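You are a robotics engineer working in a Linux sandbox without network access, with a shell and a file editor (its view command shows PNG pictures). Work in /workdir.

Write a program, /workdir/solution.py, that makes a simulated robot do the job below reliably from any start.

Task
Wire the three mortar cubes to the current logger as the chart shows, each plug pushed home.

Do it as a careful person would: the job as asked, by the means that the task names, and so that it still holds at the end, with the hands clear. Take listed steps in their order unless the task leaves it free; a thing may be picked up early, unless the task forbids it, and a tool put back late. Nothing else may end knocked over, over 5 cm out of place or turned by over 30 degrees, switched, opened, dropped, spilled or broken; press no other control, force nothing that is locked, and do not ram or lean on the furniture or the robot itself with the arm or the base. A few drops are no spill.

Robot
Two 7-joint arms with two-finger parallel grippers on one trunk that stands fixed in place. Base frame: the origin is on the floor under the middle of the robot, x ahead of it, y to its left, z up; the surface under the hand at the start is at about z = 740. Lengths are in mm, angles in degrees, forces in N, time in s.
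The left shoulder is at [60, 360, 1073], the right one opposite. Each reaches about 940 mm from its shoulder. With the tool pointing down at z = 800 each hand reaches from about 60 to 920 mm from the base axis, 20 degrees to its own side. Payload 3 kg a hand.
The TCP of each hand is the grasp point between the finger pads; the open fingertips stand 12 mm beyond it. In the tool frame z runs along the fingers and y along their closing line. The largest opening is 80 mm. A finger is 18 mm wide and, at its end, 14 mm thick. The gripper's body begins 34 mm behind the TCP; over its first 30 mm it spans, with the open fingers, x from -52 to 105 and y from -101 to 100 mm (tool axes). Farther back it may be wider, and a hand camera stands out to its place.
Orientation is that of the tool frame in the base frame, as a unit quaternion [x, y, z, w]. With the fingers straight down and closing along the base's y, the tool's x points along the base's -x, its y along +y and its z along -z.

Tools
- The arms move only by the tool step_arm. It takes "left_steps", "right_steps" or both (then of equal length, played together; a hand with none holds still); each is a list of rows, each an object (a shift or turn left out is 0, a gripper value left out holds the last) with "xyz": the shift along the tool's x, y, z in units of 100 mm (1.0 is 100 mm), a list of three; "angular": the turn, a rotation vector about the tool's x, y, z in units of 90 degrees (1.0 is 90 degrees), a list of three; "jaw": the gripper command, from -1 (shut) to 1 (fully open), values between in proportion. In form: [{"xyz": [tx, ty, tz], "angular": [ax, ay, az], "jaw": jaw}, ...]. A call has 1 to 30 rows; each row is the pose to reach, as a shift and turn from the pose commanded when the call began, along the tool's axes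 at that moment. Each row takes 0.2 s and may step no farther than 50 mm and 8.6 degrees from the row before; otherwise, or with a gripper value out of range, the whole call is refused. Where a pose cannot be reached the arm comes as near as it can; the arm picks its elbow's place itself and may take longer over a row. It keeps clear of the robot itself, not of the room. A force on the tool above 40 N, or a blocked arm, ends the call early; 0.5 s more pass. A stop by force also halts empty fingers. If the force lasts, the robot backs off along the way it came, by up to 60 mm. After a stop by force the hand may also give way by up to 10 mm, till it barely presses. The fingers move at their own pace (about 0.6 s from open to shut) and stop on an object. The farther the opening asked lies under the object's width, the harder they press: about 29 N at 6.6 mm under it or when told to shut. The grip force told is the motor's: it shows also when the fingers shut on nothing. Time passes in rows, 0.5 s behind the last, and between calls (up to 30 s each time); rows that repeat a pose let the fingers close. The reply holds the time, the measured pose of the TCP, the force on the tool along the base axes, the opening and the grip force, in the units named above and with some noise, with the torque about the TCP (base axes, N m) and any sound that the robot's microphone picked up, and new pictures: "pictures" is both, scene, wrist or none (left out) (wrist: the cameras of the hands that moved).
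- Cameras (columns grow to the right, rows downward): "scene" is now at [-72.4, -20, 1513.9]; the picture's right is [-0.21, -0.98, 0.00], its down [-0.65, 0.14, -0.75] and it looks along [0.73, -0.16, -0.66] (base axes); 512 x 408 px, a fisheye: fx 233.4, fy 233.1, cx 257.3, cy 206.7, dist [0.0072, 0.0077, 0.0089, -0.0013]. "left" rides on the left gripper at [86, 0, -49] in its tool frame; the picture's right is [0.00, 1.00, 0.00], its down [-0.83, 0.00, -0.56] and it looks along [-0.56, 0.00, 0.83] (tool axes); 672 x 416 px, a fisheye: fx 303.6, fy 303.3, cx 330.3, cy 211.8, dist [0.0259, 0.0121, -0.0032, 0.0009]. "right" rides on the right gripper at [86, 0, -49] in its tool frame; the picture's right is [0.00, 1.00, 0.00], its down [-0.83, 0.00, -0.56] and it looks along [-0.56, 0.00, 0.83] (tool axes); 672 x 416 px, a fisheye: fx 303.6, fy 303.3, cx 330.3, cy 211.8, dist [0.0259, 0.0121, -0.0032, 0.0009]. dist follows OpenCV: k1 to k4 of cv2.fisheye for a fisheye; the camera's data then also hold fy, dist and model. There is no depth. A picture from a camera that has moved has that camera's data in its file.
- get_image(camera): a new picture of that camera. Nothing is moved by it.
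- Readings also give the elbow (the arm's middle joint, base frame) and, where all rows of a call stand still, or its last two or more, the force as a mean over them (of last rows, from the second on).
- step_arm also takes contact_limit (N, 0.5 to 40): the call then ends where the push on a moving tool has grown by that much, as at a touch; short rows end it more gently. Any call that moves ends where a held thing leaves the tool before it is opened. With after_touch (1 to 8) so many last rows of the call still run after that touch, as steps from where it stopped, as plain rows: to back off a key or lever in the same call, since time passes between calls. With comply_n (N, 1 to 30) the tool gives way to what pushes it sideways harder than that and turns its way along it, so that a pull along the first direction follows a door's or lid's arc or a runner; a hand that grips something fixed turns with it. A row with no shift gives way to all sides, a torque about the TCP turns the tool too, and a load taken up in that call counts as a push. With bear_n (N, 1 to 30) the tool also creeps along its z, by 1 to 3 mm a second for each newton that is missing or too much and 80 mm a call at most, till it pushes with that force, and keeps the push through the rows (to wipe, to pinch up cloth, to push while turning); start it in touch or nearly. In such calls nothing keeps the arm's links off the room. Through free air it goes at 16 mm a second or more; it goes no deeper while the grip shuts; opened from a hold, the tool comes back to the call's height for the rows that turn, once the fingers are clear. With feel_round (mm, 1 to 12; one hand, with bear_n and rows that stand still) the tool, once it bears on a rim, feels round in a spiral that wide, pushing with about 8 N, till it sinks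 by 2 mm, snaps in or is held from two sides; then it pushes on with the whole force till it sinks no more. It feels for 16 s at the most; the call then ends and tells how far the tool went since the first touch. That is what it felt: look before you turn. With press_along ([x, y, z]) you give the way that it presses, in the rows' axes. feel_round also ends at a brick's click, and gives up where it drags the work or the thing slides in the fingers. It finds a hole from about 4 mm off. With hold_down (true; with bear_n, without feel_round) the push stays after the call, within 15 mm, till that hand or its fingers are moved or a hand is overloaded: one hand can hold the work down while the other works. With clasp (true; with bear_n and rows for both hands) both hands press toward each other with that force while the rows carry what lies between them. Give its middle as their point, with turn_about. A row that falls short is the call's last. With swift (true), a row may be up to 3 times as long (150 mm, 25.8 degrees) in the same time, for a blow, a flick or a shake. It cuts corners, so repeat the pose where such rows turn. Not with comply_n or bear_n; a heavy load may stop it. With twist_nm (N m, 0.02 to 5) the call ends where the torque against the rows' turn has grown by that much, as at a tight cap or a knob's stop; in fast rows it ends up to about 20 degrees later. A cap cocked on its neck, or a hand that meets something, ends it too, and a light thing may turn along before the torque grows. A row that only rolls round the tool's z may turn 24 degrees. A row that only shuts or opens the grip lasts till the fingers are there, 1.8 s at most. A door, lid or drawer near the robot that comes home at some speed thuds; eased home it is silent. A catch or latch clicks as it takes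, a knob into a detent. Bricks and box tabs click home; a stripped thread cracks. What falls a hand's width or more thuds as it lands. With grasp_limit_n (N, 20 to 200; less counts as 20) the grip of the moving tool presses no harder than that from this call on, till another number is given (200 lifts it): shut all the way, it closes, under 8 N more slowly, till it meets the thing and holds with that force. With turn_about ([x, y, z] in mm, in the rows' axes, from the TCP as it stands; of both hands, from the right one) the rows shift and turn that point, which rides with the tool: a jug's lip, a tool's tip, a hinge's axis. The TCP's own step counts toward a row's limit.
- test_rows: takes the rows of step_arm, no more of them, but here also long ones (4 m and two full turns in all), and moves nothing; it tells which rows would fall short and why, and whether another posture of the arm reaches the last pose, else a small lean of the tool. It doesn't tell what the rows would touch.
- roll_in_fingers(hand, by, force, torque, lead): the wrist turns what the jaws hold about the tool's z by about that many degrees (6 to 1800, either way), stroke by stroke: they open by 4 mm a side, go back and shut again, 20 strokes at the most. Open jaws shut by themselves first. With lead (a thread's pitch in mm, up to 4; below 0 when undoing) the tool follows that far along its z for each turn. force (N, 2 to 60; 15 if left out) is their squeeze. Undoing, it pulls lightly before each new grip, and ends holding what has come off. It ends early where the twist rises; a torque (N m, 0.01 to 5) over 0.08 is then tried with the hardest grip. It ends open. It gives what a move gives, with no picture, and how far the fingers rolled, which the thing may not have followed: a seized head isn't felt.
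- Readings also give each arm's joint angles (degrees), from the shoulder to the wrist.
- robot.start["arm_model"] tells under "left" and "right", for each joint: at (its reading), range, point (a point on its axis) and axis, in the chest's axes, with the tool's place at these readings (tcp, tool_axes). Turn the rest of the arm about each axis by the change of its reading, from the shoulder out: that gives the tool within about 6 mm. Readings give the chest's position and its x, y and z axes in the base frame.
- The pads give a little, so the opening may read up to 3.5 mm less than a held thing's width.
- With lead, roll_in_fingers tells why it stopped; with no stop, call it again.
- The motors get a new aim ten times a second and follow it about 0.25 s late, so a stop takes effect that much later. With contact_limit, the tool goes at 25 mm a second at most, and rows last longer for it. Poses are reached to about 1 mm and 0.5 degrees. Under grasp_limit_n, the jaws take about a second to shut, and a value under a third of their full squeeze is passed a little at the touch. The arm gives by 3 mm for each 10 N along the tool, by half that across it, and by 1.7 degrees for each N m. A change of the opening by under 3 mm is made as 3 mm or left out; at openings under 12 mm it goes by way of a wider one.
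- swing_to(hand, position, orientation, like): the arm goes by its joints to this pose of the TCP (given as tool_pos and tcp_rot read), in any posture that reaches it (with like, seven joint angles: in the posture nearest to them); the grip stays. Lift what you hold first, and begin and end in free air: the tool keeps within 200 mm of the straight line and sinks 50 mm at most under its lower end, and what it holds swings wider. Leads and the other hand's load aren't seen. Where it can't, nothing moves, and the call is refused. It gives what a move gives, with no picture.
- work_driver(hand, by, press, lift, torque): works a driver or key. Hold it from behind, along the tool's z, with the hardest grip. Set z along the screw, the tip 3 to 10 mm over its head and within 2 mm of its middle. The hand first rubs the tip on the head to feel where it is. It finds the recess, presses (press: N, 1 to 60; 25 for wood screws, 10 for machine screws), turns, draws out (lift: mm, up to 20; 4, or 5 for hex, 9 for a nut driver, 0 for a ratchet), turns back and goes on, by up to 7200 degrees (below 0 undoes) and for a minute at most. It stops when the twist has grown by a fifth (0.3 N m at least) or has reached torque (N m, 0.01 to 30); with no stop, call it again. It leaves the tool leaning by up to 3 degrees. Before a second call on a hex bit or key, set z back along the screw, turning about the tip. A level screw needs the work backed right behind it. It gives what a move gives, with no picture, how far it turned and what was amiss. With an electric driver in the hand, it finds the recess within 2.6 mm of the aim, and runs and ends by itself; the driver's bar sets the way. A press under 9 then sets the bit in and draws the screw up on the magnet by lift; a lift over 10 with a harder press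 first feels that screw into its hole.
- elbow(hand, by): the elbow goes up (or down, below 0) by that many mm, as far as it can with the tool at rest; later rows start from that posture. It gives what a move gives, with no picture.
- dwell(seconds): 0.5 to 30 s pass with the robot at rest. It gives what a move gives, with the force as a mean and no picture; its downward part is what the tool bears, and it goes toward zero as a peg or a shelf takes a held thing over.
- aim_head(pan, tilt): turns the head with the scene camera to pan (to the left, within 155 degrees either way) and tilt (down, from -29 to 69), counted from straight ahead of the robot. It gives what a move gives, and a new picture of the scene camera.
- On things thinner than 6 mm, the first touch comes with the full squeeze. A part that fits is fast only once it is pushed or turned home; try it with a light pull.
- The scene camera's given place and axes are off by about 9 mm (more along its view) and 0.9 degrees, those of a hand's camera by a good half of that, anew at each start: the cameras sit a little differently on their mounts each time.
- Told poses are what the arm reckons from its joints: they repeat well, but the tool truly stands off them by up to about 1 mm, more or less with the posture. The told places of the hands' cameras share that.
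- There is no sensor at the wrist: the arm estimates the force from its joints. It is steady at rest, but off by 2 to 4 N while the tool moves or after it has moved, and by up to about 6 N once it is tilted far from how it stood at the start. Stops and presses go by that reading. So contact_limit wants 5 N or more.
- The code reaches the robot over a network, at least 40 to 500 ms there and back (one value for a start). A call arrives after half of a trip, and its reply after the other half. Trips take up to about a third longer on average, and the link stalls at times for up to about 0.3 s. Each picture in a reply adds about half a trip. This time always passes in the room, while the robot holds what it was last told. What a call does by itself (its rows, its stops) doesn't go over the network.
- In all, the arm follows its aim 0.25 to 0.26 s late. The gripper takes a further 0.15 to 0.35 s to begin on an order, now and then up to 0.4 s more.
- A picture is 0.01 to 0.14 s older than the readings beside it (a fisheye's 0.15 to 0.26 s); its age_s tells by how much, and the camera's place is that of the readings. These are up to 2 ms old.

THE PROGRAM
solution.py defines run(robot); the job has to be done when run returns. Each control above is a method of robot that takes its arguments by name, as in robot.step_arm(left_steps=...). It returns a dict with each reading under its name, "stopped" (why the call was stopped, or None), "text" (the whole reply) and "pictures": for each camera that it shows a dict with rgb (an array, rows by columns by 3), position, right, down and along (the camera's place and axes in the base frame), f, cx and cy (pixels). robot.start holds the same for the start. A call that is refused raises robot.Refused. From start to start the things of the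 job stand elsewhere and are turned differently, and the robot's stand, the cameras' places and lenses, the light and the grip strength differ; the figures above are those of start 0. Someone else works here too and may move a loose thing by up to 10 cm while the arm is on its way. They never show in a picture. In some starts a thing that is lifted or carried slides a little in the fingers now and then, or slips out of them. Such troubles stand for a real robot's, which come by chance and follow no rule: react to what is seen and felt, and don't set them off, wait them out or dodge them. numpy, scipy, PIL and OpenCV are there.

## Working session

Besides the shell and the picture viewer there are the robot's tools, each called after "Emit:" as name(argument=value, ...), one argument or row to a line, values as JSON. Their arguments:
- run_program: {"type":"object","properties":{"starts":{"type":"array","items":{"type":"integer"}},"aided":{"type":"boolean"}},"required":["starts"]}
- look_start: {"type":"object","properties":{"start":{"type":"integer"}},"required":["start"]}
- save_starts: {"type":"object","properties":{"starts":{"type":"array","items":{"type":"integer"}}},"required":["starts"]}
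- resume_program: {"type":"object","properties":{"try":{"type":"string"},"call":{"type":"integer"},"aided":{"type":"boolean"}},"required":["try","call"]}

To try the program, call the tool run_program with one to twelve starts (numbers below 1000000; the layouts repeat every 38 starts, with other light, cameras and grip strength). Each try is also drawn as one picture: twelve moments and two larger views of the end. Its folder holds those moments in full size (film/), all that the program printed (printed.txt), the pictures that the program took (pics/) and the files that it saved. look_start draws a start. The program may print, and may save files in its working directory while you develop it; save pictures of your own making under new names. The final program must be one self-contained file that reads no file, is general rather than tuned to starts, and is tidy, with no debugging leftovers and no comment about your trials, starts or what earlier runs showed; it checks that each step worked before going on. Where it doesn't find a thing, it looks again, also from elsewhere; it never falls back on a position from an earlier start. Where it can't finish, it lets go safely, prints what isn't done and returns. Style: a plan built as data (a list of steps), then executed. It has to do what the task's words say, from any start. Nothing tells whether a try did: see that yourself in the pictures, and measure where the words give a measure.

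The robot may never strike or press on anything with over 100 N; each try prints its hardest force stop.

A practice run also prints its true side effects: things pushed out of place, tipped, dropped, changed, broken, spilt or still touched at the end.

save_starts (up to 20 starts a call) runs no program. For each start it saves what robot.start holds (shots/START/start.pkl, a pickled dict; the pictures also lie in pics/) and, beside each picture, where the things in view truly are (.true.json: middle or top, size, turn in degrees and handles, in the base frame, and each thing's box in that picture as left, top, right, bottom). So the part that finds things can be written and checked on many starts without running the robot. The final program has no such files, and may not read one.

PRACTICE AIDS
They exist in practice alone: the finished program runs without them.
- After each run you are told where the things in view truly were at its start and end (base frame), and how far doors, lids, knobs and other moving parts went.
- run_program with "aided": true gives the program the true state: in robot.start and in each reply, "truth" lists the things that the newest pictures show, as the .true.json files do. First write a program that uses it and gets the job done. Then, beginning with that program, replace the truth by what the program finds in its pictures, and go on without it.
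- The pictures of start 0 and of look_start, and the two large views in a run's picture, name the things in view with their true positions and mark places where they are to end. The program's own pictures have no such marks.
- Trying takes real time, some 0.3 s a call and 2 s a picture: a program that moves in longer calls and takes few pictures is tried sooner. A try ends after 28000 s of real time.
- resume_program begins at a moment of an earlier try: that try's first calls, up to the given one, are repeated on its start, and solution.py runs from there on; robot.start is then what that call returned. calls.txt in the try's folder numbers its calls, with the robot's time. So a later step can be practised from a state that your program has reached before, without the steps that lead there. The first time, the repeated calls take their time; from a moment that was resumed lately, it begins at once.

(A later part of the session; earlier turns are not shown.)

```bash
cd /workdir && sed -n 1,380p src/g_job.py
```

```text
# ---------------------------------------------------------------- the bench

TRAVEL_Z = 905.0                # fingertips pass over everything at this height of the TCP
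VIEW_Z = 1000.0
HALF_WIDTH = 410.0              # how far to either side of the logger a hand stays over the table
OPEN = 80.0
AJAR = 22.0                     # an opening that lets go of a plug and spares its neighbours


class Bench:
    """What is known of the things and the leads, and how the hands get about to look at them."""

    def __init__(self, robot):
        self.rig = Rig(robot)
        self.things, self.cubes, self.logger = [], [], None
        self.leads, self.ends, self.links = [], [], []
        self.plans, self.edge, self.scanned = [], None, False
        self.fronts = []            # views of the things' faces
        self.ghosts = []            # what looked like a plug from afar, but not from near
        self.checked = set()        # the things whose plugs were seen to be in since a lead was last moved

    # ---- getting about

    def parked(self, hand):
        return np.array([390.0, 400.0 * SIDE[hand], 1060.0])

    def rise(self):
        """Lifts the hands that are down among the things."""
        low = [hand for hand in HANDS if self.rig.aim[hand][0][2] < TRAVEL_Z - 10]
        if low:
            self.rig.go({hand: [((*self.rig.aim[hand][0][:2], TRAVEL_Z), None)] for hand in low})

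    def swing(self, hand, position, angles):
        """Takes a hand to a place high over the bench."""
        here = self.rig.aim[hand][0]
        if here[2] < VIEW_Z - 50:
            self.rig.move(hand, (*here[:2], VIEW_Z - 40))
        self.rig.swing(hand, position, angles)

    def park(self, hand):
        if np.linalg.norm(self.rig.aim[hand][0] - self.parked(hand)) > 20:
            self.swing(hand, self.parked(hand), (0, 0, 0))

    def visit(self, hand, position, angles, opening=OPEN, look=True):
        """Brings one hand to a pose in free air, with the other out of its way, and looks from there."""
        rig = self.rig
        self.rise()
        self.park(HANDS[hand == "left"])
        angles = (rig.wrist_yaw(hand, position, angles[0]), *angles[1:])
        if np.linalg.norm(rig.aim[hand][0] - self.parked(hand)) < 20 or abs(rig.state[hand + "_joint angles"][2]) > 25:
            self.swing(hand, rig.within_reach(hand, np.array([*position[:2], VIEW_Z - 30]), angles), angles)
        low = position[2] < TRAVEL_Z
        reply = rig.move(hand, (*position[:2], max(position[2], TRAVEL_Z)), angles, opening=opening, look=look and not low)
        if low:
            reply = rig.lower(hand, position, look=look)
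        return rig.view(hand, reply) if look else None

    def peer(self, hand, position, angles):
        """A view from a pose, or from as near to it as the hand reaches."""
        return self.visit(hand, self.rig.within_reach(hand, np.array(position, float), angles), angles)

    def nearest_hand(self, position):
        return min(HANDS, key=lambda hand: np.linalg.norm(position - self.rig.shoulder[hand]))

    def allowed(self, hand, place):
        """Whether a hand can work there: over the table, and with the other one parked."""
        return (abs(place[1] - self.logger.first_middle[1]) < HALF_WIDTH
                and np.linalg.norm((place - self.parked(HANDS[hand == "left"]))[:2]) > 265)

    def withdraw(self):
        self.rise()
        for hand in HANDS:
            self.park(hand)

    # ---- finding the sockets

    def others(self, thing):
        return [other for other in self.things if other is not thing]

    def survey(self):
        """Finds the things by their sockets, and from the same pictures how the hands' cameras sit."""
        rig, views = self.rig, []
        for hand in HANDS:
            self.swing(hand, np.array([480.0, 160.0 * SIDE[hand], 980.0]), (0, 25, 0))
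        for x in (480.0, 600.0, 400.0):
            views += rig.look({hand: ((x, 160 * SIDE[hand], 980), (0, 25, 0)) for hand in HANDS})
            if len(pair_groups(views)) >= 4:
                break
        else:
            raise Setback("the sockets were not found")
        places = np.array([group[0]["places"].mean(0) for group in pair_groups(views)])
        front = np.array([np.median(places[:, 0]), (places[:, 1].min() + places[:, 1].max()) / 2 - 60, TABLE_Z])
        stations = [((120, 40, 150, 0, 0, 0), (120, -260, 150, 0, 0, 0)),
                    ((140, 290, 150, 0, 0, 0), (120, -40, 150, 0, 0, 0)),
                    ((160, 300, 145, -35, 15, 0), (140, -150, 145, 35, 15, 0)),
                    ((140, 180, 150, 35, 0, 0), (140, -180, 150, -35, 0, 0)),
                    ((170, 200, 160, 0, 20, -20), (160, -160, 160, 0, 20, 20))]
        for aside in (0.0, 50.0, -50.0):
            for station in stations:
                views += rig.look({hand: (front + (-back, left + aside, up), angles)
                                   for hand, (back, left, up, *angles) in zip(HANDS, station)})
            groups = [group for group in pair_groups(views) if len(group) > 1]
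            if len(groups) >= 6:
                groups = sorted(sorted(groups, key=len)[-6:], key=lambda group: -group[0]["places"][0, 1])
                tracks = [[pair["rings"][k] for pair in group] for group in groups for k in (0, 1)]
                places, rig.mount = adjust(tracks, np.concatenate([group[0]["places"] for group in groups]), rig.mount, 1e3)
                low = places[:, 2] < (places[:, 2].min() + places[:, 2].max()) / 2
                if low.sum() == 6:
                    places[:, 2] = heights = TABLE_Z + np.where(low, *SOCKET_HEIGHTS)
                    places, rig.mount = adjust(tracks, places, rig.mount, 0.3)
                    places[:, 2] = heights
                    self.logger = Thing(places[low])
                    self.cubes = [Thing(pair) for pair in places[~low].reshape(3, 2, 3)]
                    self.things, self.fronts = [self.logger] + self.cubes, views
                    note("things", [(thing.middle, round(thing.yaw, 1)) for thing in self.things])
                    return
        raise Setback("not all sockets were found")

    def refind(self, thing):
        """Looks where a thing stands now, from other places too; gives the views."""
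        wanted, views, plugs, before = thing.free(), [], [], thing.middle
        middle = np.mean([thing.socket(i) for i in wanted], 0) if wanted else thing.middle
        for number, (back, left) in enumerate(((95, 0), (140, 50), (140, -50), (210, 0))):
            views.append(self.peer(self.nearest_hand(middle), (middle[0] - back, middle[1] + left, TRAVEL_Z + 10), (0, 5, 0)))
            plugs += seated_plugs(views[-1], thing) if any(thing.plugged) else []
            seen = thing.locate(views, self.others(thing), 135.0, plugs if thing.is_logger else ())
            if (len(seen) >= (4 if number < 2 else 3) if thing.is_logger else
                    len(seen) == 2 or thing.square_up(views[-1], self.others(thing), min(seen, default=None))):
                thing.backed &= bool(thing.middle[0] > before[0] - 3)
                note(" refound", thing.name, thing.middle, round(thing.yaw, 1), "moved", thing.middle - before, "looks", number + 1, seen)
                return views
        raise Setback(f"{thing.name} was not found again")

    def read_chart(self):
        """Reads the chart, the cubes' letters and the channels' numbers, and so which cube goes to which sockets."""
        logger, chart = self.logger, None
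        x, y, _ = logger.middle
        for hand, back, left in (("left", 40, 20), ("right", 40, -40), ("left", 110, 90), ("right", 110, -110)):
            chart = chart or chart_links(self.peer(hand, (x - back, y + left, 1020), (0, 45, 0)), np.array([x + 200, y, 880]))
            letters = spell([names_above(self.fronts, cube, 0.0, 50.0) for cube in self.cubes], LETTERS)
            digits = spell([names_above(self.fronts, logger, left, 80.0) for left in logger.offsets.reshape(3, 2).mean(1)], DIGITS)
            if chart and letters and digits:
                break
            if not (letters and digits):
                self.fronts = [self.peer(self.nearest_hand(thing.middle), thing.point(-back - 60, left / 2, 110), (0, 10, 0))
                               for thing in self.things]
        else:
            raise Setback("the names could not be read" if chart else "the chart could not be read")
        logger.channels = digits
        for cube, letter in zip(self.cubes, letters):
            cube.name = "cube " + letter
            self.links.append((cube, digits.index(chart[letter])))
        note("links", [(cube.name, digits[pair]) for cube, pair in self.links])

    def ends_in(self, thing):
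        return [end for end in self.ends if end["socket"] and end["socket"][0] is thing]

    def wired(self):
        return all(end["home"] for end in self.ends)

    def check_plugs(self, thing):
        """Looks whether the plugs in a thing are still home; one that has come out is loose again."""
        views = self.refind(thing)
        for end in self.ends_in(thing):
            index = end["socket"][1]
            fits, (x, y, _) = [plug_at(view, thing, index) for view in views], thing.socket(index)
            for back, left in ((-10, 0), (20, 60), (20, -60)):
                if max(fits)[0] < 0.45:
                    views.append(self.peer(self.nearest_hand(thing.middle), (x - back, y + left, TRAVEL_Z + 20), (0, -10, 0)))
                    fits.append(plug_at(views[-1], thing, index))
            score, out = max(fits)
            note("  check", thing.name, index, np.array([out]), round(score, 2), len(fits), "home", end["home"], "call", len(LOG))
            if score > 0.25:
                end.update(out=out, home=end["home"] and out < 4.0)
            elif thing.ring_shows(views, index):
                thing.plugged[index], self.scanned = False, False
                end.update(socket=None, home=False, snapped=False, stirred=True)
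        self.checked.add(thing)

    # ---- finding the leads

    def flatten(self, view, low, high, cell=1.0):
        return Plan(view, low, high, [hull for thing in self.things for hull in thing.hulls()], cell)

    def table_views(self):
        """Plans of the table's two halves as the hands see them from above; then more, from other places."""
        rig, (x, y, _), angles, plans = self.rig, self.logger.middle, (0, -18, 0), []
        self.rise()
        for back, left in ((120, 0), (80, 70), (80, -70), (190, 0)):
            places = {hand: rig.within_reach(hand, np.array([x - back, y + left + 160 * SIDE[hand], VIEW_Z]), angles) for hand in HANDS}
            for hand in [] if plans else sorted(HANDS, key=lambda hand: rig.aim[hand][0][2]):
                self.swing(hand, places[hand], angles)
            views = rig.look({hand: (places[hand], angles) for hand in HANDS}, opening=OPEN)
            audit_call()
            plans += [self.flatten(view, (x - 390, view.position[1] - 330), (x + 40, view.position[1] + 330)) for view in views]
            self.plans = plans[:2]
            yield plans

    def sighted(self, plans):
        plugs = [dict(plug, score=plug["score"] - 0.0003 * np.linalg.norm((plug["place"] - plan.view.position)[:2]))
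                 for plan in plans for plug in find_plugs(plan)]
        return distinct([plug for plug in plugs if sum(overlap(plug, ghost) for ghost in self.ghosts) <= (plug["score"] > 0.75)])

    def find_leads(self):
        """Finds the twelve plugs and which of them belong together."""
        for plans in self.table_views():
            plugs = self.sighted(plans)
            leads = [lead for colour in COLOURS for lead in folded_leads(plans, [plug for plug in plugs if plug["colour"] == colour])]
            if len(leads) == 6 and all(plug["score"] > 0.4 for lead in leads for plug in lead):
                break
        if len(leads) < 6 or any(min(a["score"], b["score"]) < 0.4 and unlike(a, b) > 30 for a, b in leads):
            raise Setback("not all plugs were found")
        self.leads, self.scanned = leads, True
        self.edge = max(plan.front_edge() for plan in self.plans)
        note("edge", self.edge)
        for lead in self.leads:
            for end, partner in (lead, lead[::-1]):
                end.update(partner=partner, socket=None, home=False, snapped=False, out=0.0, misses=0,
                           seen=True, seen_at=end["place"], stirred=False, sent=None, tries=[])
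                self.ends.append(end)
        audit(self)

    def scan(self, wanted):
        """Looks where the loose plugs lie now; looks from other places too if the wanted one does not show."""
        if self.scanned and wanted["seen"]:
            return
        loose = [end for end in self.ends if end["socket"] is None]
        for plans in self.table_views():
            found = follow(loose, self.sighted(plans))
            if any(end is wanted and plug for end, plug in zip(loose, found)):
                break
        place = next(plug or end for end, plug in zip(loose, found) if end is wanted)["place"]
        for thing in self.things:
            if thing.gap(place) < 110 and not thing.shows([plan.view for plan in plans]):
                note(" not shown", thing.name)
                before = [thing.socket(0), thing.socket(-1)]
                self.refind(thing)
                if np.abs(np.subtract(before, [thing.socket(0), thing.socket(-1)])).max() > 10:
                    raise Setback(f"{thing.name} had been moved")
        for end, plug in zip(loose, found):
            end["seen"] = plug is not None
            if plug:
                tries = end["tries"] if apart(end, plug) < 15 else []
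                end.update(plug, seen_at=plug["place"], stirred=False, sent=None, tries=tries)
        self.scanned = True
        audit(self)

    def inspect(self, hand, end):
        """Looks straight down on a plug from near; gives the plan and the plug's cable."""
        place = end["place"]
        view = self.peer(hand, (place[0] + 72, place[1], TRAVEL_Z), (0, -14, 0))
        plan = self.flatten(view, place[:2] - (300, 300), place[:2] + (140, 300), 0.7)
        plug = refine_plug(plan, end["colour"], place, end["yaw"])
        if plug["score"] < 0.4:
            nearby = find_plugs(self.flatten(view, place[:2] - 60, place[:2] + 60, 0.7))
            plug = max([plug] + [p for p in nearby if p["colour"] == end["colour"] and apart(p, end) < 22], key=lambda p: p["score"])
        note(" inspect", round(plug["score"], 2), "off", plug["place"] - place, round(wrap(plug["yaw"] - end["yaw"]), 1))
        if plug["score"] < 0.1:
            self.ghosts.append({"place": place, "yaw": end["yaw"]})
            end["stirred"] = end["partner"]["stirred"] = True
            raise Setback("a plug was not where it had been seen")
        end.update(plug)
        return plan, own_cable(plan, free_cables(plan, end["colour"], self.strangers(end)), end, 420.0)

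    def strangers(self, end):
        """The plugs of the other leads of a colour whose places are known."""
        return [other for other in self.ends if other["colour"] == end["colour"] and other is not end
                and other is not end["partner"] and (other["socket"] or other["seen"])]

    def seek(self, end):
        """Finds a plug that does not show by the cable from the lead's other end; gives the plan and that cable."""
        partner, x = end["partner"], self.logger.middle[0]
        sought = [spot for kind, spot in end["tries"] if kind == "seek"]
        y = (partner["place"][1] + end["seen_at"][1]) / 2 + (0, 90, -90)[len(sought) % 3]
        position = np.array([x - 140, y, VIEW_Z + 60])
        view = self.peer(self.nearest_hand(position), position, (0, -18, 0))
        plan = self.flatten(view, (x - 420, view.position[1] - 480), (x + 40, view.position[1] + 480))
        cables = free_cables(plan, end["colour"], self.strangers(end))
        taken = [other["place"] for other in self.strangers(end)]
        starts = cable_start(plan, partner) if partner["socket"] else loose_starts(plan, partner, taken)
        guesses = [end["seen_at"]] + ([end["sent"]["place"]] if end["sent"] else [])
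        plug, path = far_end(plan, cables, end["colour"], starts, guesses, taken + sought[-2:])
        note(" sought", plug["place"], round(plug["yaw"]), round(plug["score"], 2), "call", len(LOG))
        end.update(plug)
        end["tries"].append(("seek", plug["place"]))
        return plan, path


# ---------------------------------------------------------------- the job

TILTS = (10.0, 16.0, 22.0)      # with which a plug is taken and plugged in; more tilt reaches farther
EFFORT = {"plug": 0.0, "rake": 0.8, "move": 0.9, "cable": 1.2}      # of the ways to get at a plug
PIVOT = 100.0                   # how far behind its face a cube turns when a plug in it is pushed aside
FEELING, SLIDING, LATCHING = 12.0, 22.0, 29.0       # pushes on a plug


class Job(Bench):
    """The handling of the leads."""

    def __init__(self, robot):
        super().__init__(robot)
        self.held = None

    def recover(self):
        """After a setback: lays down what is held, opens the fingers whatever they may hold, and lifts the hands."""
        self.scanned = False
        try:
            if self.held:
                self.lay_down(HANDS)
        finally:
            self.held = None
            for hand in HANDS:
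                if self.rig.width(hand) < AJAR - 8:
                    self.let_go(hand)
        self.rise()

    # ---- taking plugs and laying them down

    def send(self, end, place, yaw):
        """Notes where a plug is being taken."""
        end["sent"], end["partner"]["stirred"], self.scanned = {"place": np.array(place), "yaw": yaw}, True, False
        self.checked.clear()

    def hover(self, hand, grip, look=False):
        return self.visit(hand, grip.position + 60 * UP, grip.angles, grip.opening, look)

    def set_down(self, hand, position):
        """Lowers the fingers till they touch; gives how far above the position that was."""
        self.scanned = False
        self.rig.move(hand, position + 12 * UP, step=18.0, contact_limit=9)
        self.rig.move(hand, position - 4 * UP, step=2.0, contact_limit=5)
        return self.rig.position(hand)[2] - position[2]

    def let_go(self, hand, opening=AJAR):
        self.held = None
        self.rig.shift(hand, 0.8 * UP)
        self.rig.jaws(hand, opening)
        self.rig.shift(hand, 50 * UP, step=15)

    def hold(self, hand, end, grip):
        self.held = {"hand": hand, "end": end, "grip": grip, "turn": 0.0 if grip.length else wrap(end["yaw"] - grip.angles[0])}
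        self.send(end, end["place"], end["yaw"])

    def bring(self, position, angles=None):
        """Carries what is held; where its cable is caught, puts it back where it was taken."""
        rig, hand, end, grip = self.rig, self.held["hand"], self.held["end"], self.held["grip"]
        if not rig.haul(hand, position, angles):
            self.send(end, end["place"], end["yaw"])
            end["tries"] += [(kind, grip.spot) for kind in (["cable"] if grip.length else ["plug", "move"] * 2)]
            back = (rig.wrist_yaw(hand, grip.position, grip.angles[0]), *grip.angles[1:])
            if rig.haul(hand, (*grip.position[:2], rig.aim[hand][0][2]), back, limit=9.0):
                self.set_down(hand, grip.position + 4 * UP)
            self.let_go(hand, 36.0)
            raise Setback("a cable was caught")

    def take(self, hand, end, grip, plan):
        """Takes a plug by its body; gives the place of the pin's tip in the tool frame."""
        rig, axis, aside = self.rig, heading(end["yaw"]), heading(end["yaw"] + 90)
        near = self.flatten(self.hover(hand, grip, look=True), end["place"][:2] - 70, end["place"][:2] + 70, 0.5)
        again = refine_plug(near, end["colour"], end["place"], end["yaw"])
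        note(" hover", round(again["score"], 2), (again["place"] - end["place"]) @ tool_axes(end["yaw"]), round(wrap(again["yaw"] - end["yaw"]), 1))
        if again["score"] < 0.0:
            end["stirred"] = end["partner"]["stirred"] = True
            raise Setback("a plug was not where it had been seen")
        position = grip.position + np.clip((again["place"] - end["place"]) @ aside, -5, 5) * (again["score"] > 0.5) * aside
        above = self.set_down(hand, position)
        table = above if abs(above) < 2.2 else 0.5
        if above < 6.0:
            rig.move(hand, position + max(table + grip.rise, above + 0.3) * UP, step=4)
            rig.jaws(hand, 0.0)
        note(" touch", round(above, 1), "rise", grip.rise, "opening", grip.opening, "width", rig.width(hand))
        if not 9.0 < rig.width(hand) < 11.7:
            end["stirred"] = True
            end["tries"] += [("plug", grip.spot), ("move", grip.spot)]
            self.let_go(hand, grip.opening)
            raise Setback("a plug could not be taken")
        self.hold(hand, end, grip)
        tip = end["place"] + (BODY_LENGTH / 2 + PIN_LENGTH) * axis + table * UP
```

```bash
cd /workdir && sed -n 381,740p src/g_job.py; cat src/h_plan.py
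```

```text
        tip = (tip - rig.position(hand)) @ tool_axes(*grip.angles) * (1, 0, 1)
        covered = litter(plan, clutter_about(plan, end)[0], end["place"], end["yaw"], (0, 40), (5, 11)).min() > 2
        if covered and room(self.things, rig.aim[hand][0] - 36 * axis, grip.angles, 11.0) > 4:
            note(" backing out")
            self.bring(rig.aim[hand][0] + 5 * UP - 36 * axis)
        return tip

    def awkward(self, hand, grip):
        """What it costs a hand to turn as a grip needs."""
        yaw = self.rig.wrist_yaw(hand, grip.position, grip.angles[0])
        return abs(yaw) / 900 + self.rig.strain(hand, grip.position, yaw) / 100

    def resting_place(self, hands):
        """A bare spot on which the held plug can be laid, and from which one of these hands can take it."""
        rig, hand, end = self.rig, self.held["hand"], self.held["end"]
        ahead, (yaw_now, tilt, _) = self.held["grip"].length, rig.angles(hand)
        here = rig.position(hand) + ahead * heading(yaw_now)
        best, least = (self.held["grip"], end["place"], end["yaw"]), math.inf
        spots = itertools.product(np.arange(self.edge + 65, self.logger.middle[0] - 90, 20.0),
                                  self.logger.middle[1] + np.arange(-340, 341, 20.0), (-60, -30, 0, 30, 60))
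        for x, y, turn in spots:
            place, yaw = np.array([x, y, PLUG_Z]), yaw_now + turn
            cost = np.linalg.norm((place - here)[:2]) / 100 + abs(turn) / 90
            if cost < least and np.linalg.norm(place - end["partner"]["place"]) < 480:
                mine = Grip(place - ahead * heading(yaw), yaw, tilt, AJAR)
                next_one = Grip(place, yaw + self.held["turn"], TILTS[0], AJAR)
                cost += abs(rig.wrist_yaw(hand, place, yaw) - yaw) + rig.strain(hand, place, yaw) / 10
                cost += max(self.edge + 30 - (place - max(ahead + 30, 100) * heading(next_one.angles[0]))[0], 0) / 20
                takers = [other for other in hands if next_one.spare_reach(rig, other) > 15 and self.allowed(other, place)]
                if cost < least and takers and mine.spare_reach(rig, hand) > 0 and self.allowed(hand, mine.spot):
                    cost += min(self.awkward(other, next_one) for other in takers)
                    cost += 40 * (1 - bare_share(self.plans, place, next_one.angles[0]))
                    if cost < least and min(mine.room(self.things), next_one.room(self.things)) > 12:
                        best, least = (mine, place, next_one.angles[0]), cost
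        note(" lay down", best[1], round(best[2]), round(least, 2))
        return best

    def trailing_place(self):
        """A spot to which a cable that is pinched far from its plug can be drawn, so that the plug trails into the open."""
        rig, hand, end, grip = self.rig, self.held["hand"], self.held["end"], self.held["grip"]
        partner = end["partner"]
        slack = CABLE_LENGTH - grip.length if partner["socket"] else math.inf
        best, least = (grip, end["place"], end["yaw"]), math.inf
        for x, y in itertools.product(np.arange(self.edge + 20, self.logger.middle[0] - 90, 20.0),
                                      self.logger.middle[1] + np.arange(-400, 401, 20.0)):
            mine = Grip((x, y, PLUG_Z), *grip.angles[:2], AJAR)
            way = end["place"] - mine.spot
            drawn = max(np.linalg.norm(way) - 0.9 * grip.length, 0.0)
            next_one = Grip(end["place"] - drawn * unit(way), yaw_of(way), TILTS[0], AJAR)
            cost = abs(110 - drawn) / 30 + np.linalg.norm(mine.spot - grip.spot) / 200
            if (cost < least and np.linalg.norm(mine.spot - partner["place"]) < slack and self.allowed(hand, mine.spot)
                    and mine.spare_reach(rig, hand) > 0 and mine.room(self.things) > 12):
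                cost += 10 * (1 - bare_share(self.plans, next_one.spot, yaw_of(way))) + max(15 - next_one.room(self.things), 0) / 10
                if cost < least:
                    best, least = (mine, next_one.spot, yaw_of(way)), cost
        note(" lay trail", best[0].spot, best[1], round(least, 2))
        return best

    def lay_down(self, hands):
        rig, hand = self.rig, self.held["hand"]
        grip, *pose = self.trailing_place() if self.held["grip"].length > 130 else self.resting_place(hands)
        yaw, here = rig.wrist_yaw(hand, grip.position, grip.angles[0]), rig.aim[hand][0]
        self.send(self.held["end"], *pose)
        self.bring((*here[:2], TRAVEL_Z - 20))
        self.bring((*grip.position[:2], TRAVEL_Z - 20), (yaw, *grip.angles[1:]))
        self.set_down(hand, grip.position + 4 * UP)
        self.let_go(hand)

    def rake(self, hand, end, grip):
        """Draws a plug that lies too near the things toward the robot, with shut fingers."""
        rig = self.rig
        for way in np.arange(20.0, 150.0, 8.0):
            after = Grip(end["place"] - (way, 0, 0), end["yaw"], TILTS[0], AJAR)
            if after.room(self.things) > 14:
                break
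        self.hover(hand, grip)
        self.set_down(hand, grip.position)
        note(" rake", grip.spot, grip.angles[1], "touch", round(rig.position(hand)[2] - grip.position[2], 1), "way", round(way))
        self.send(end, after.spot, end["yaw"])
        rig.shift(hand, 0.6 * UP)
        rig.haul(hand, rig.aim[hand][0] - (way + 12, 0, 0), limit=6.0)
        rig.go({hand: [(rig.aim[hand][0] + (6, 0, 2), None), (rig.aim[hand][0] + (6, 0, 50), None)]}, step=15)

    def draw_out(self, hand, end, grip, hands):
        """Pinches a plug's cable, draws the plug out from under what lies on it, and lays it on a bare spot."""
        rig = self.rig
        self.hover(hand, grip)
        self.set_down(hand, grip.position)
        above = rig.position(hand)[2] - grip.position[2]  # DBG
        rig.shift(hand, 0.3 * UP)
        rig.jaws(hand, 0.0)
        on_cone = grip.length < BODY_LENGTH / 2 + CONE_LENGTH + FINGER_WIDTH / 2 + 2
        note(" draw out", round(grip.length), "touch", round(above, 1), "width", rig.width(hand))
        if not 0.3 < rig.width(hand) < (10.5 if on_cone else 4.5):
            self.let_go(hand, grip.opening)
            raise Setback("a cable could not be pinched")
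        self.hold(hand, end, grip)
        self.lay_down(hands)

    # ---- plugging in

    def approach(self, thing, index, tilt, tip, depth):
        """The TCP's position with the pin's tip that deep in a socket."""
        return thing.socket(index) + depth * heading(thing.yaw) - tool_axes(thing.yaw, tilt) @ tip

    def glance(self, position=None, angles=None):
        """Lowers the held plug and looks; keeps what shows between the fingers."""
        rig, hand = self.rig, self.held["hand"]
        view = rig.view(hand, rig.lower(hand, position, angles, look=True))
        sheet = view.sample(rig.position(hand) + SHEET @ rig.axes(hand).T)[0]
        self.held.setdefault("sheets", []).append(sheet / np.percentile(view.rgb, 75))
        return view

    def line_up(self, thing, index, tilt, tip):
        """Brings the held plug before its socket; sees that this is where it was, and that the plug still sits true."""
        rig, hand, end = self.rig, self.held["hand"], self.held["end"]
        over = self.approach(thing, index, tilt, tip, -60.0)
        was = thing.socket(index)  # DBG
        angles, views = (rig.wrist_yaw(hand, over, thing.yaw), tilt, 0), []
        side = math.copysign(30.0, over[1] - end["partner"]["place"][1])
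        self.bring((*rig.aim[hand][0][:2], TRAVEL_Z - 20))
        for left in (-side, side):
            self.send(end, over, thing.yaw)
            self.bring((over[0], over[1] + left, TRAVEL_Z), angles)
            views.append(self.glance())
            seen = thing.locate(views, self.others(thing), 14.0)
            if index in seen and len(seen) >= min(len(thing.free()), 2):
                break
        note(" lined up", seen, thing.socket(index) - was, round(thing.yaw, 1), "w", rig.width(hand), "F", rig.force(hand), "side", left == side)
        if not 8.5 < rig.width(hand) < 12.5:
            raise Setback("a plug slipped from the fingers")
        if not seen:
            self.lay_down(HANDS)
            self.refind(thing)
            raise Setback(f"{thing.name} was not where it had been seen")
        before = self.approach(thing, index, tilt, tip, -30.0)
        self.glance((*before[:2], TRAVEL_Z - 25), (rig.wrist_yaw(hand, before, thing.yaw), tilt, 0))
        eye = (self.glance(before).position - rig.position(hand)) @ rig.axes(hand)
        pitch, raised = held_plug(self.held["sheets"], eye, end["colour"], tip, tilt)
        note(" held", pitch, round(raised, 1), "call", len(LOG))
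        pickle.dump((self.held["sheets"], eye, end["colour"], tip, tilt), open(f"held_{len(LOG)}.pkl", "wb"))
        if (abs(pitch) > 12.0 or abs(raised) > 6.5) and end["misses"] < 2:
            end["misses"] += 1
            raise Setback("a plug has turned in the fingers")

    def sinks(self, hand, ahead):
        """How far the held plug follows a small move downward; with its pin in a socket it hardly does."""
        rig, start = self.rig, self.rig.position(hand)
        relief = 1.5 + 0.4 * max(-rig.force(hand) @ ahead, 0.0)
        rig.move(hand, start - relief * ahead - 4.5 * UP, step=2.5, rest=1)
        sunk = start[2] - rig.position(hand)[2]
        note("  wiggle", rig.position(hand) - start, rig.force(hand))
        rig.shift(hand, 4.5 * UP, step=3)
        return sunk

    def feel_in(self, thing, index, tilt, tip):
        """Feels the held plug into its socket; gives whether its pin is in, and whether it went in cleanly.

        A thing may give way before a pin that has missed, so depth alone does not show that the pin is in."""
        rig, hand, ahead, snaps = self.rig, self.held["hand"], heading(thing.yaw), self.rig.snaps
        rig.move(hand, self.approach(thing, index, tilt, tip, -11.0), step=8, rest=1)
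        rig.press(hand, ahead, FEELING, 10, feel_round=min(4 + 1.5 * self.held["end"]["misses"], 9))
        reply = rig.state  # DBG
        back, aside, down = (rig.position(hand) + rig.axes(hand) @ tip - thing.socket(index)) @ tool_axes(thing.yaw)
        turned = abs(angles_of(rig.axes(hand))[1] - tilt)
        note(" feel", 4, np.array([-back, aside, -down]), round(turned, 1), reply.get("heard"), reply.get(f"the {hand} tool went since the first touch"), rig.force(hand), rig.width(hand), str(reply["stopped"])[30:50], "call", len(LOG))
        if rig.snaps > snaps:
            return True, True
        sunk = self.sinks(hand, ahead) if back < -4.0 else math.inf
        return sunk < 3.2, sunk < 1.7 and turned < 2.0 and back < -7.0 and max(abs(aside), abs(down)) < 3.0

    def shove(self, hand, end, shoulder, tilt):
        """Shuts the fingers behind a plug in its socket, slides its thing to the rail and pushes the plug home.

        A plug jams under a push that is not straight, so the hand gives way sideways, and a thing that
        has slid far, and has turned by it, is left to be looked at first. Gives how far the hand went."""
        rig, thing = self.rig, end["socket"][0]
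        ahead, snaps = heading(thing.yaw), rig.snaps
        for back in (12.0, 19.0):
            rig.lower(hand, shoulder - (back + 0.15 * tilt) * ahead + 6 * UP)
            rig.move(hand, opening=0.0, rest=3)
            if rig.width(hand) < 6.0:
                break
            rig.move(hand, opening=AJAR, rest=3)
        start, angles, width = rig.position(hand), (thing.yaw, tilt, 0), rig.width(hand)
        free = itertools.takewhile(lambda way: room(self.others(thing), start + way * ahead, angles, width) > -3
                                   and rig.spare_reach(hand, start + way * ahead, angles) > -10, range(0, 170, 5))
        goal = start + max([*free, 20]) * ahead
        thing.backed = bool(rig.move(hand, goal, step=1.6, contact_limit=SLIDING)["stopped"])
        note(" shove width", width, "went", (rig.position(hand) - start) @ tool_axes(thing.yaw) * (-1, 1, -1), "of", round(np.linalg.norm(goal - start)), "snap", rig.snaps > snaps, "backed", thing.backed, "call", len(LOG))
        for _ in range(2):
            if not (end["home"] or rig.snaps > snaps) and thing.backed and (rig.position(hand) - start) @ ahead < 18.0:
                rig.press(hand, ahead, LATCHING, 12, comply_n=1.0)
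                reply = rig.state  # DBG
                note("  latch", (rig.position(hand) - start) @ tool_axes(thing.yaw) * (-1, 1, -1), angles_of(rig.axes(hand)) - angles, rig.force(hand), "snap", rig.snaps > snaps, reply["stopped"])
                end["home"] = end["snapped"]
        if rig.snaps > snaps:
            end["home"] = end["snapped"] = True
        rig.move(hand, opening=AJAR, rest=3)
        return rig.position(hand) - start

    def insert(self, end, thing, index, tilt, tip):
        """Plugs the held plug in, lets go of it and sees where that has left the thing."""
        rig, hand = self.rig, self.held["hand"]
        self.line_up(thing, index, tilt, tip)
        ahead, snaps, shift = heading(thing.yaw), rig.snaps, np.zeros(3)
        is_in, clean = self.feel_in(thing, index, tilt, tip)
        pin, snapped = rig.position(hand) + rig.axes(hand) @ tip, rig.snaps > snaps
        thing.plugged[index] = True
        end.update(socket=(thing, index), home=snapped, snapped=snapped, out=5.0, misses=end["misses"] + (not clean))
        if not is_in:
            rig.shift(hand, -45.0 * ahead, step=6)
            self.lay_down(HANDS)
            return self.check_plugs(thing)
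        self.held = None
        place = thing.point(-50, thing.offsets[index])
        end.update(place=place, seen_at=place, yaw=thing.yaw, sent=None)
        rig.move(hand, opening=AJAR, rest=3)
        if clean and not (snapped and thing.backed):
            shoulder = np.array([*(pin - (PIN_LENGTH + BODY_LENGTH) * ahead)[:2], thing.middle[2]])
            shift = self.shove(hand, end, shoulder, tilt)
        rig.shift(hand, 45 * UP, step=15)
        slid = (pin + shift - thing.socket(index)) @ ahead - PIN_LENGTH - 2.5
        note(" slid", round(slid, 1), "home", end["home"], "clean", clean)
        if slid > 5.0 or abs(shift @ heading(thing.yaw + 90)) > 4.0:
            thing.middle = thing.middle + slid * ahead
            if end["home"]:
                self.refind(thing)

    def ways(self, thing, index):
        """The hands and tilts with which a socket can be reached, also once its thing has slid to the rail."""
        place = thing.socket(index) + (self.slide(thing) - 12) * heading(thing.yaw)
        return [(hand, tilt) for hand, tilt in itertools.product(HANDS, TILTS)
                if self.rig.spare_reach(hand, place, (thing.yaw, tilt, 0)) > 0]

    def astride(self, end):
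        """Brings a hand over a plug that is in its socket; gives the hand, its tilt and where the plug's body ends."""
        thing, index = end["socket"]
        self.check_plugs(thing)
        if not end["socket"]:
            raise Setback("a plug has come out of its socket")
        ways = sorted(self.ways(thing, index), key=lambda way: way[1])
        if not ways:
            raise Setback(f"{thing.name} is out of reach")
        (hand, tilt), ahead = ways[0], heading(thing.yaw)
        shoulder = thing.socket(index) - (BODY_LENGTH + max(end["out"], 0.0 if end["home"] else 4.0)) * ahead
        self.visit(hand, shoulder - 14.0 * ahead + 50 * UP, (thing.yaw, tilt, 0), AJAR, look=False)
        self.scanned = False
        self.checked.discard(thing)
        return hand, tilt, shoulder

    def push_home(self, end):
        """Goes back to a plug that is in its socket and shoves it."""
        thing = end["socket"][0]
        hand, tilt, shoulder = self.astride(end)
        ahead = heading(thing.yaw)
        thing.middle = thing.middle + max(self.shove(hand, end, shoulder, tilt) @ ahead - 6.0, 0.0) * ahead
        self.rig.shift(hand, 45 * UP, step=15)
        self.refind(thing)

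    def turn_back(self, end):
        """Turns a cube by a plug in it, with a finger to either side of that plug; the cube lags a little."""
        rig, thing = self.rig, end["socket"][0]
        hand, tilt, shoulder = self.astride(end)
        pivot, start, path = thing.point(PIVOT, 0.0), shoulder + 2.0 * heading(thing.yaw) + 7 * UP, []
        for turn in np.linspace(0.0, -thing.askew() - math.copysign(5.0, thing.askew()), 12):
            pose = (pivot + Rotation.from_euler("z", turn, degrees=True).apply(start - pivot), (thing.yaw + turn, tilt, 0))
            if room(self.others(thing), *pose, AJAR) < 0:
                break
            path.append(pose)
        if len(path) < 3:
            raise Setback(f"there is no room to turn {thing.name}")
        rig.lower(hand, start)
        rig.go({hand: path[1:]}, contact_limit=14.0)
        thing.yaw, thing.backed = rig.angles(hand)[0], False
        thing.middle = pivot - PIVOT * heading(thing.yaw)
        note(" turned", thing.name, round(path[0][1][0], 1), "->", round(thing.yaw, 1), len(path), rig.state["stopped"], rig.force(hand), "call", len(LOG))
        rig.shift(hand, 45 * UP, step=15)
        self.refind(thing)

    def set_back(self, thing):
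        """Turns a cube that stands askew; otherwise pushes a thing to the rail by the plug that stands out farthest."""
        end = min(self.ends_in(thing), key=lambda end: (not end["home"], thing.socket(end["socket"][1])[0]))
        note("set back", thing.name, thing.middle - thing.first_middle, round(thing.yaw, 1), "call", len(LOG))
        if end["home"] and not thing.is_logger and abs(thing.askew()) > 12:
            return self.turn_back(end)
        return self.push_home(end)

    def slide(self, thing):
        """How far a thing can be expected to slide before it meets the rail."""
        lines = [other.middle[0] + (0.0 if other.backed else 10.0) for other in self.things]
        return 0.0 if thing.backed else max(lines) - thing.middle[0]

    def in_the_way(self, thing, index):
        """The things that stand so far out that the hand would meet them at this socket."""
        place = thing.socket(index) + (self.slide(thing) * (not thing.is_logger) - 24) * heading(thing.yaw) + 8 * UP
        return [other for other in self.others(thing)
                if not other.backed and room([other], place, (thing.yaw, TILTS[0], 0), AJAR) < -2]

    def reachable(self, thing, index):
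        """Whether all that is in the way of a socket can be pushed back by a plug in it."""
        return all(map(self.ends_in, self.in_the_way(thing, index)))

    def choose(self, plan, end, path, ways):
        """The hand and the grip that promise to get a plug on with the least trouble."""
        rig = self.rig
        seated = [other["socket"][0].socket(other["socket"][1]) for other in self.ends
                  if other["socket"] and other["colour"] == end["colour"]]
        grips = [grip for grip in cable_grips(plan, end["colour"], path)
                 if all(np.linalg.norm(grip.spot - place) > 135 for place in seated)]
        if end["score"] > 0.3:
            grips += plug_grips(plan, end, TILTS)
            if Grip(end["place"], end["yaw"], TILTS[0], AJAR).room(self.things) < 8:
                grips += rakes(plan, end, path)
        options = []
        for grip, hand in itertools.product(grips, HANDS):
            spare = grip.spare_reach(rig, hand)
            if spare > 0 and self.allowed(hand, grip.spot) and grip.spot[0] > self.edge + 5:
                cost = EFFORT[grip.kind] + grip.trouble + self.awkward(hand, grip) + max(60 - spare, 0) / 600
                tried = [np.linalg.norm(spot - grip.spot) for kind, spot in end["tries"] if kind == grip.kind]
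                cost += sum(0.8 if distance < (35 if grip.length else 5) else 0.4 for distance in tried)
                if grip.kind in ("plug", "move"):
                    cost += grip.angles[1] / 200 + 0.7 * (grip.kind == "plug" and (hand, grip.angles[1]) not in ways)
                options.append((cost, hand, grip))
        for cost, hand, grip in sorted(options, key=lambda option: option[0]):
            if grip.room(self.things) > (2 if grip.kind == "rake" else 4):
                note(" choice", grip.kind, hand, "cost", round(cost, 2), "trouble", round(grip.trouble, 2), "tilt", grip.angles[1], "yaw", round(rig.wrist_yaw(hand, grip.position, grip.angles[0])), "along", round((grip.spot - end["place"]) @ heading(end["yaw"])))
                end["tries"].append((grip.kind, grip.spot))
                return hand, grip
        raise Setback("a plug lies where it cannot be taken")

    def plug_in(self, end, thing, index):
        """Takes one end of a lead to its socket or, where it cannot be taken as it lies, frees it first."""
        if end["socket"]:
            return self.push_home(end)
        for other in self.in_the_way(thing, index):
            if self.ends_in(other):
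                return self.push_home(self.ends_in(other)[0])
        self.scan(end)
        note("plug", end["colour"], [e is end for e in self.ends].index(True), end["place"][:2], round(end["yaw"]), "seen", end["seen"], "->", thing.name, index, "t", self.rig.state["t"], "call", len(LOG))
        ways = self.ways(thing, index)
        if not ways:
            raise Setback("the socket is out of reach")
        hands = {hand for hand, _ in ways}
        takers = sorted(hands, key=lambda hand: self.awkward(hand, Grip(end["place"], end["yaw"], TILTS[0], AJAR)))
        above = end["place"] + (72, 0, TRAVEL_Z - PLUG_Z)
        lookers = [hand for hand in takers if self.rig.spare_reach(hand, above, (0, -14, 0)) > -30 and self.allowed(hand, above)]
        plan, path = self.inspect((lookers + [self.nearest_hand(end["place"])])[0], end) if end["seen"] else self.seek(end)
        hand, grip = self.choose(plan, end, path, ways)
        if grip.kind == "rake":
            return self.rake(hand, end, grip)
        if grip.kind == "cable":
            return self.draw_out(hand, end, grip, hands)
        tip, tilt = self.take(hand, end, grip, plan), grip.angles[1]
        if grip.kind == "plug" and (hand, tilt) in ways:
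            return self.insert(end, thing, index, tilt, tip)
        return self.lay_down(hands)


# ---------------------------------------------------------------- the plan

Step = collections.namedtuple("Step", "what action done tries ready", defaults=[lambda: True])
PATIENCE = 14                   # tries of a step before the others get their turn
TIME_LIMIT = 6000.0


def hangs(job, lead):
    """Whether a lead runs over the table's front edge soon behind a plug."""
    return any((tail(end) - 130 * heading(end["yaw"]))[0] < job.edge for end in lead)


def moves_for(job, lead, link):
    """Which plug of a lead goes to which socket, untwisted; the farther plug goes first if there is room to take it."""
    (cube, channel), pole = link, COLOURS.index(lead[0]["colour"])
    ends = sorted(lead, key=lambda end: -np.cross(facing(lead), end["place"])[2])
    sockets = sorted([(cube, pole), (job.logger, 2 * channel + pole)], key=lambda socket: -socket[0].socket(socket[1])[1])
    moves = sorted(((end, *socket) for end, socket in zip(ends, sockets)), key=lambda move: -move[0]["place"][0])
    farther = moves[0][0]
    return moves if Grip(farther["place"], farther["yaw"], TILTS[0], AJAR).room(job.things) > 4 else moves[::-1]


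def best_moves(job):
    """Hanging leads go first, then the farthest; each goes to a cube near it, at sockets that are free to reach by then."""
    leads = sorted(job.leads, key=lambda lead: (not hangs(job, lead), -lead[0]["place"][0] - lead[1]["place"][0]))
    in_the_way, options = functools.cache(job.in_the_way), []
    for orders in itertools.product(itertools.permutations(job.links), repeat=len(COLOURS)):
        links, moves, cost = dict(zip(COLOURS, map(iter, orders))), [], 0.0
        for lead in leads:
            link = next(links[lead[0]["colour"]])
            cost += (((lead[0]["place"] - 150 * facing(lead))[1] - link[0].middle[1]) / 300) ** 2
            for end, thing, index in moves_for(job, lead, link):
                cost += len(set(in_the_way(thing, index)) - {move[1] for move in moves})
                moves.append((end, thing, index))
        options.append((cost, moves))
    return min(options, key=lambda option: option[0])[1]


def opening_steps(job):
    return [Step("find the cubes and the logger", job.survey, lambda: job.things, 3),
            Step("read the chart", job.read_chart, lambda: job.links, 3),
            Step("find the six leads", job.find_leads, lambda: job.leads, 3)]


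def wiring_steps(job):
    plugging = [Step(f"plug a {end['colour']} lead into {thing.socket_name(index)}",
                     functools.partial(job.plug_in, end, thing, index), functools.partial(end.get, "home"), 42,
                     functools.partial(job.reachable, thing, index))
                for end, thing, index in best_moves(job)]
    checking = [Step(f"check the plugs in {thing.name}", functools.partial(job.check_plugs, thing),
                     functools.partial(job.checked.__contains__, thing), 6, job.wired) for thing in job.things]
    tidying = [Step(f"set {thing.name} back", functools.partial(job.set_back, thing), thing.in_place, 6,
                    functools.partial(job.ends_in, thing)) for thing in job.things]
    return tidying + plugging + checking


def execute(job, steps):
    """Repeats the first step that is ready till its check holds, and so on; gives what is not done."""
    tries, reasons, troubles = collections.Counter(), {}, (Setback, job.rig.robot.Refused, ValueError, cv2.error)
    while job.rig.state["t"] < TIME_LIMIT:
        due = [step for step in steps if not step.done() and tries[step] < step.tries]
        if not due:
            break
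        step = min(due, key=lambda step: (not step.ready(), tries[step] // PATIENCE))
        tries[step] += 1
        try:
            step.action()
        except troubles as trouble:
            reasons[step] = trouble
            note("SETBACK", str(trouble)[:150] if isinstance(trouble, Setback) else "BUG " + traceback.format_exc(), "call", len(LOG))
            with contextlib.suppress(*troubles):
                job.recover()
    return [f"{step.what} ({reasons.get(step, 'no success')})" for step in steps if not step.done()]


def run(robot):
    job, failures = Job(robot), []
    for step in opening_steps(job):
        failures = failures or execute(job, [step])
    failures = failures or execute(job, wiring_steps(job))
    try:
        job.withdraw()
    except (Setback, robot.Refused) as trouble:
        failures.append(f"take the hands back ({trouble})")
    print("not done: " + "; ".join(failures) if failures else "all six leads are plugged home")
```

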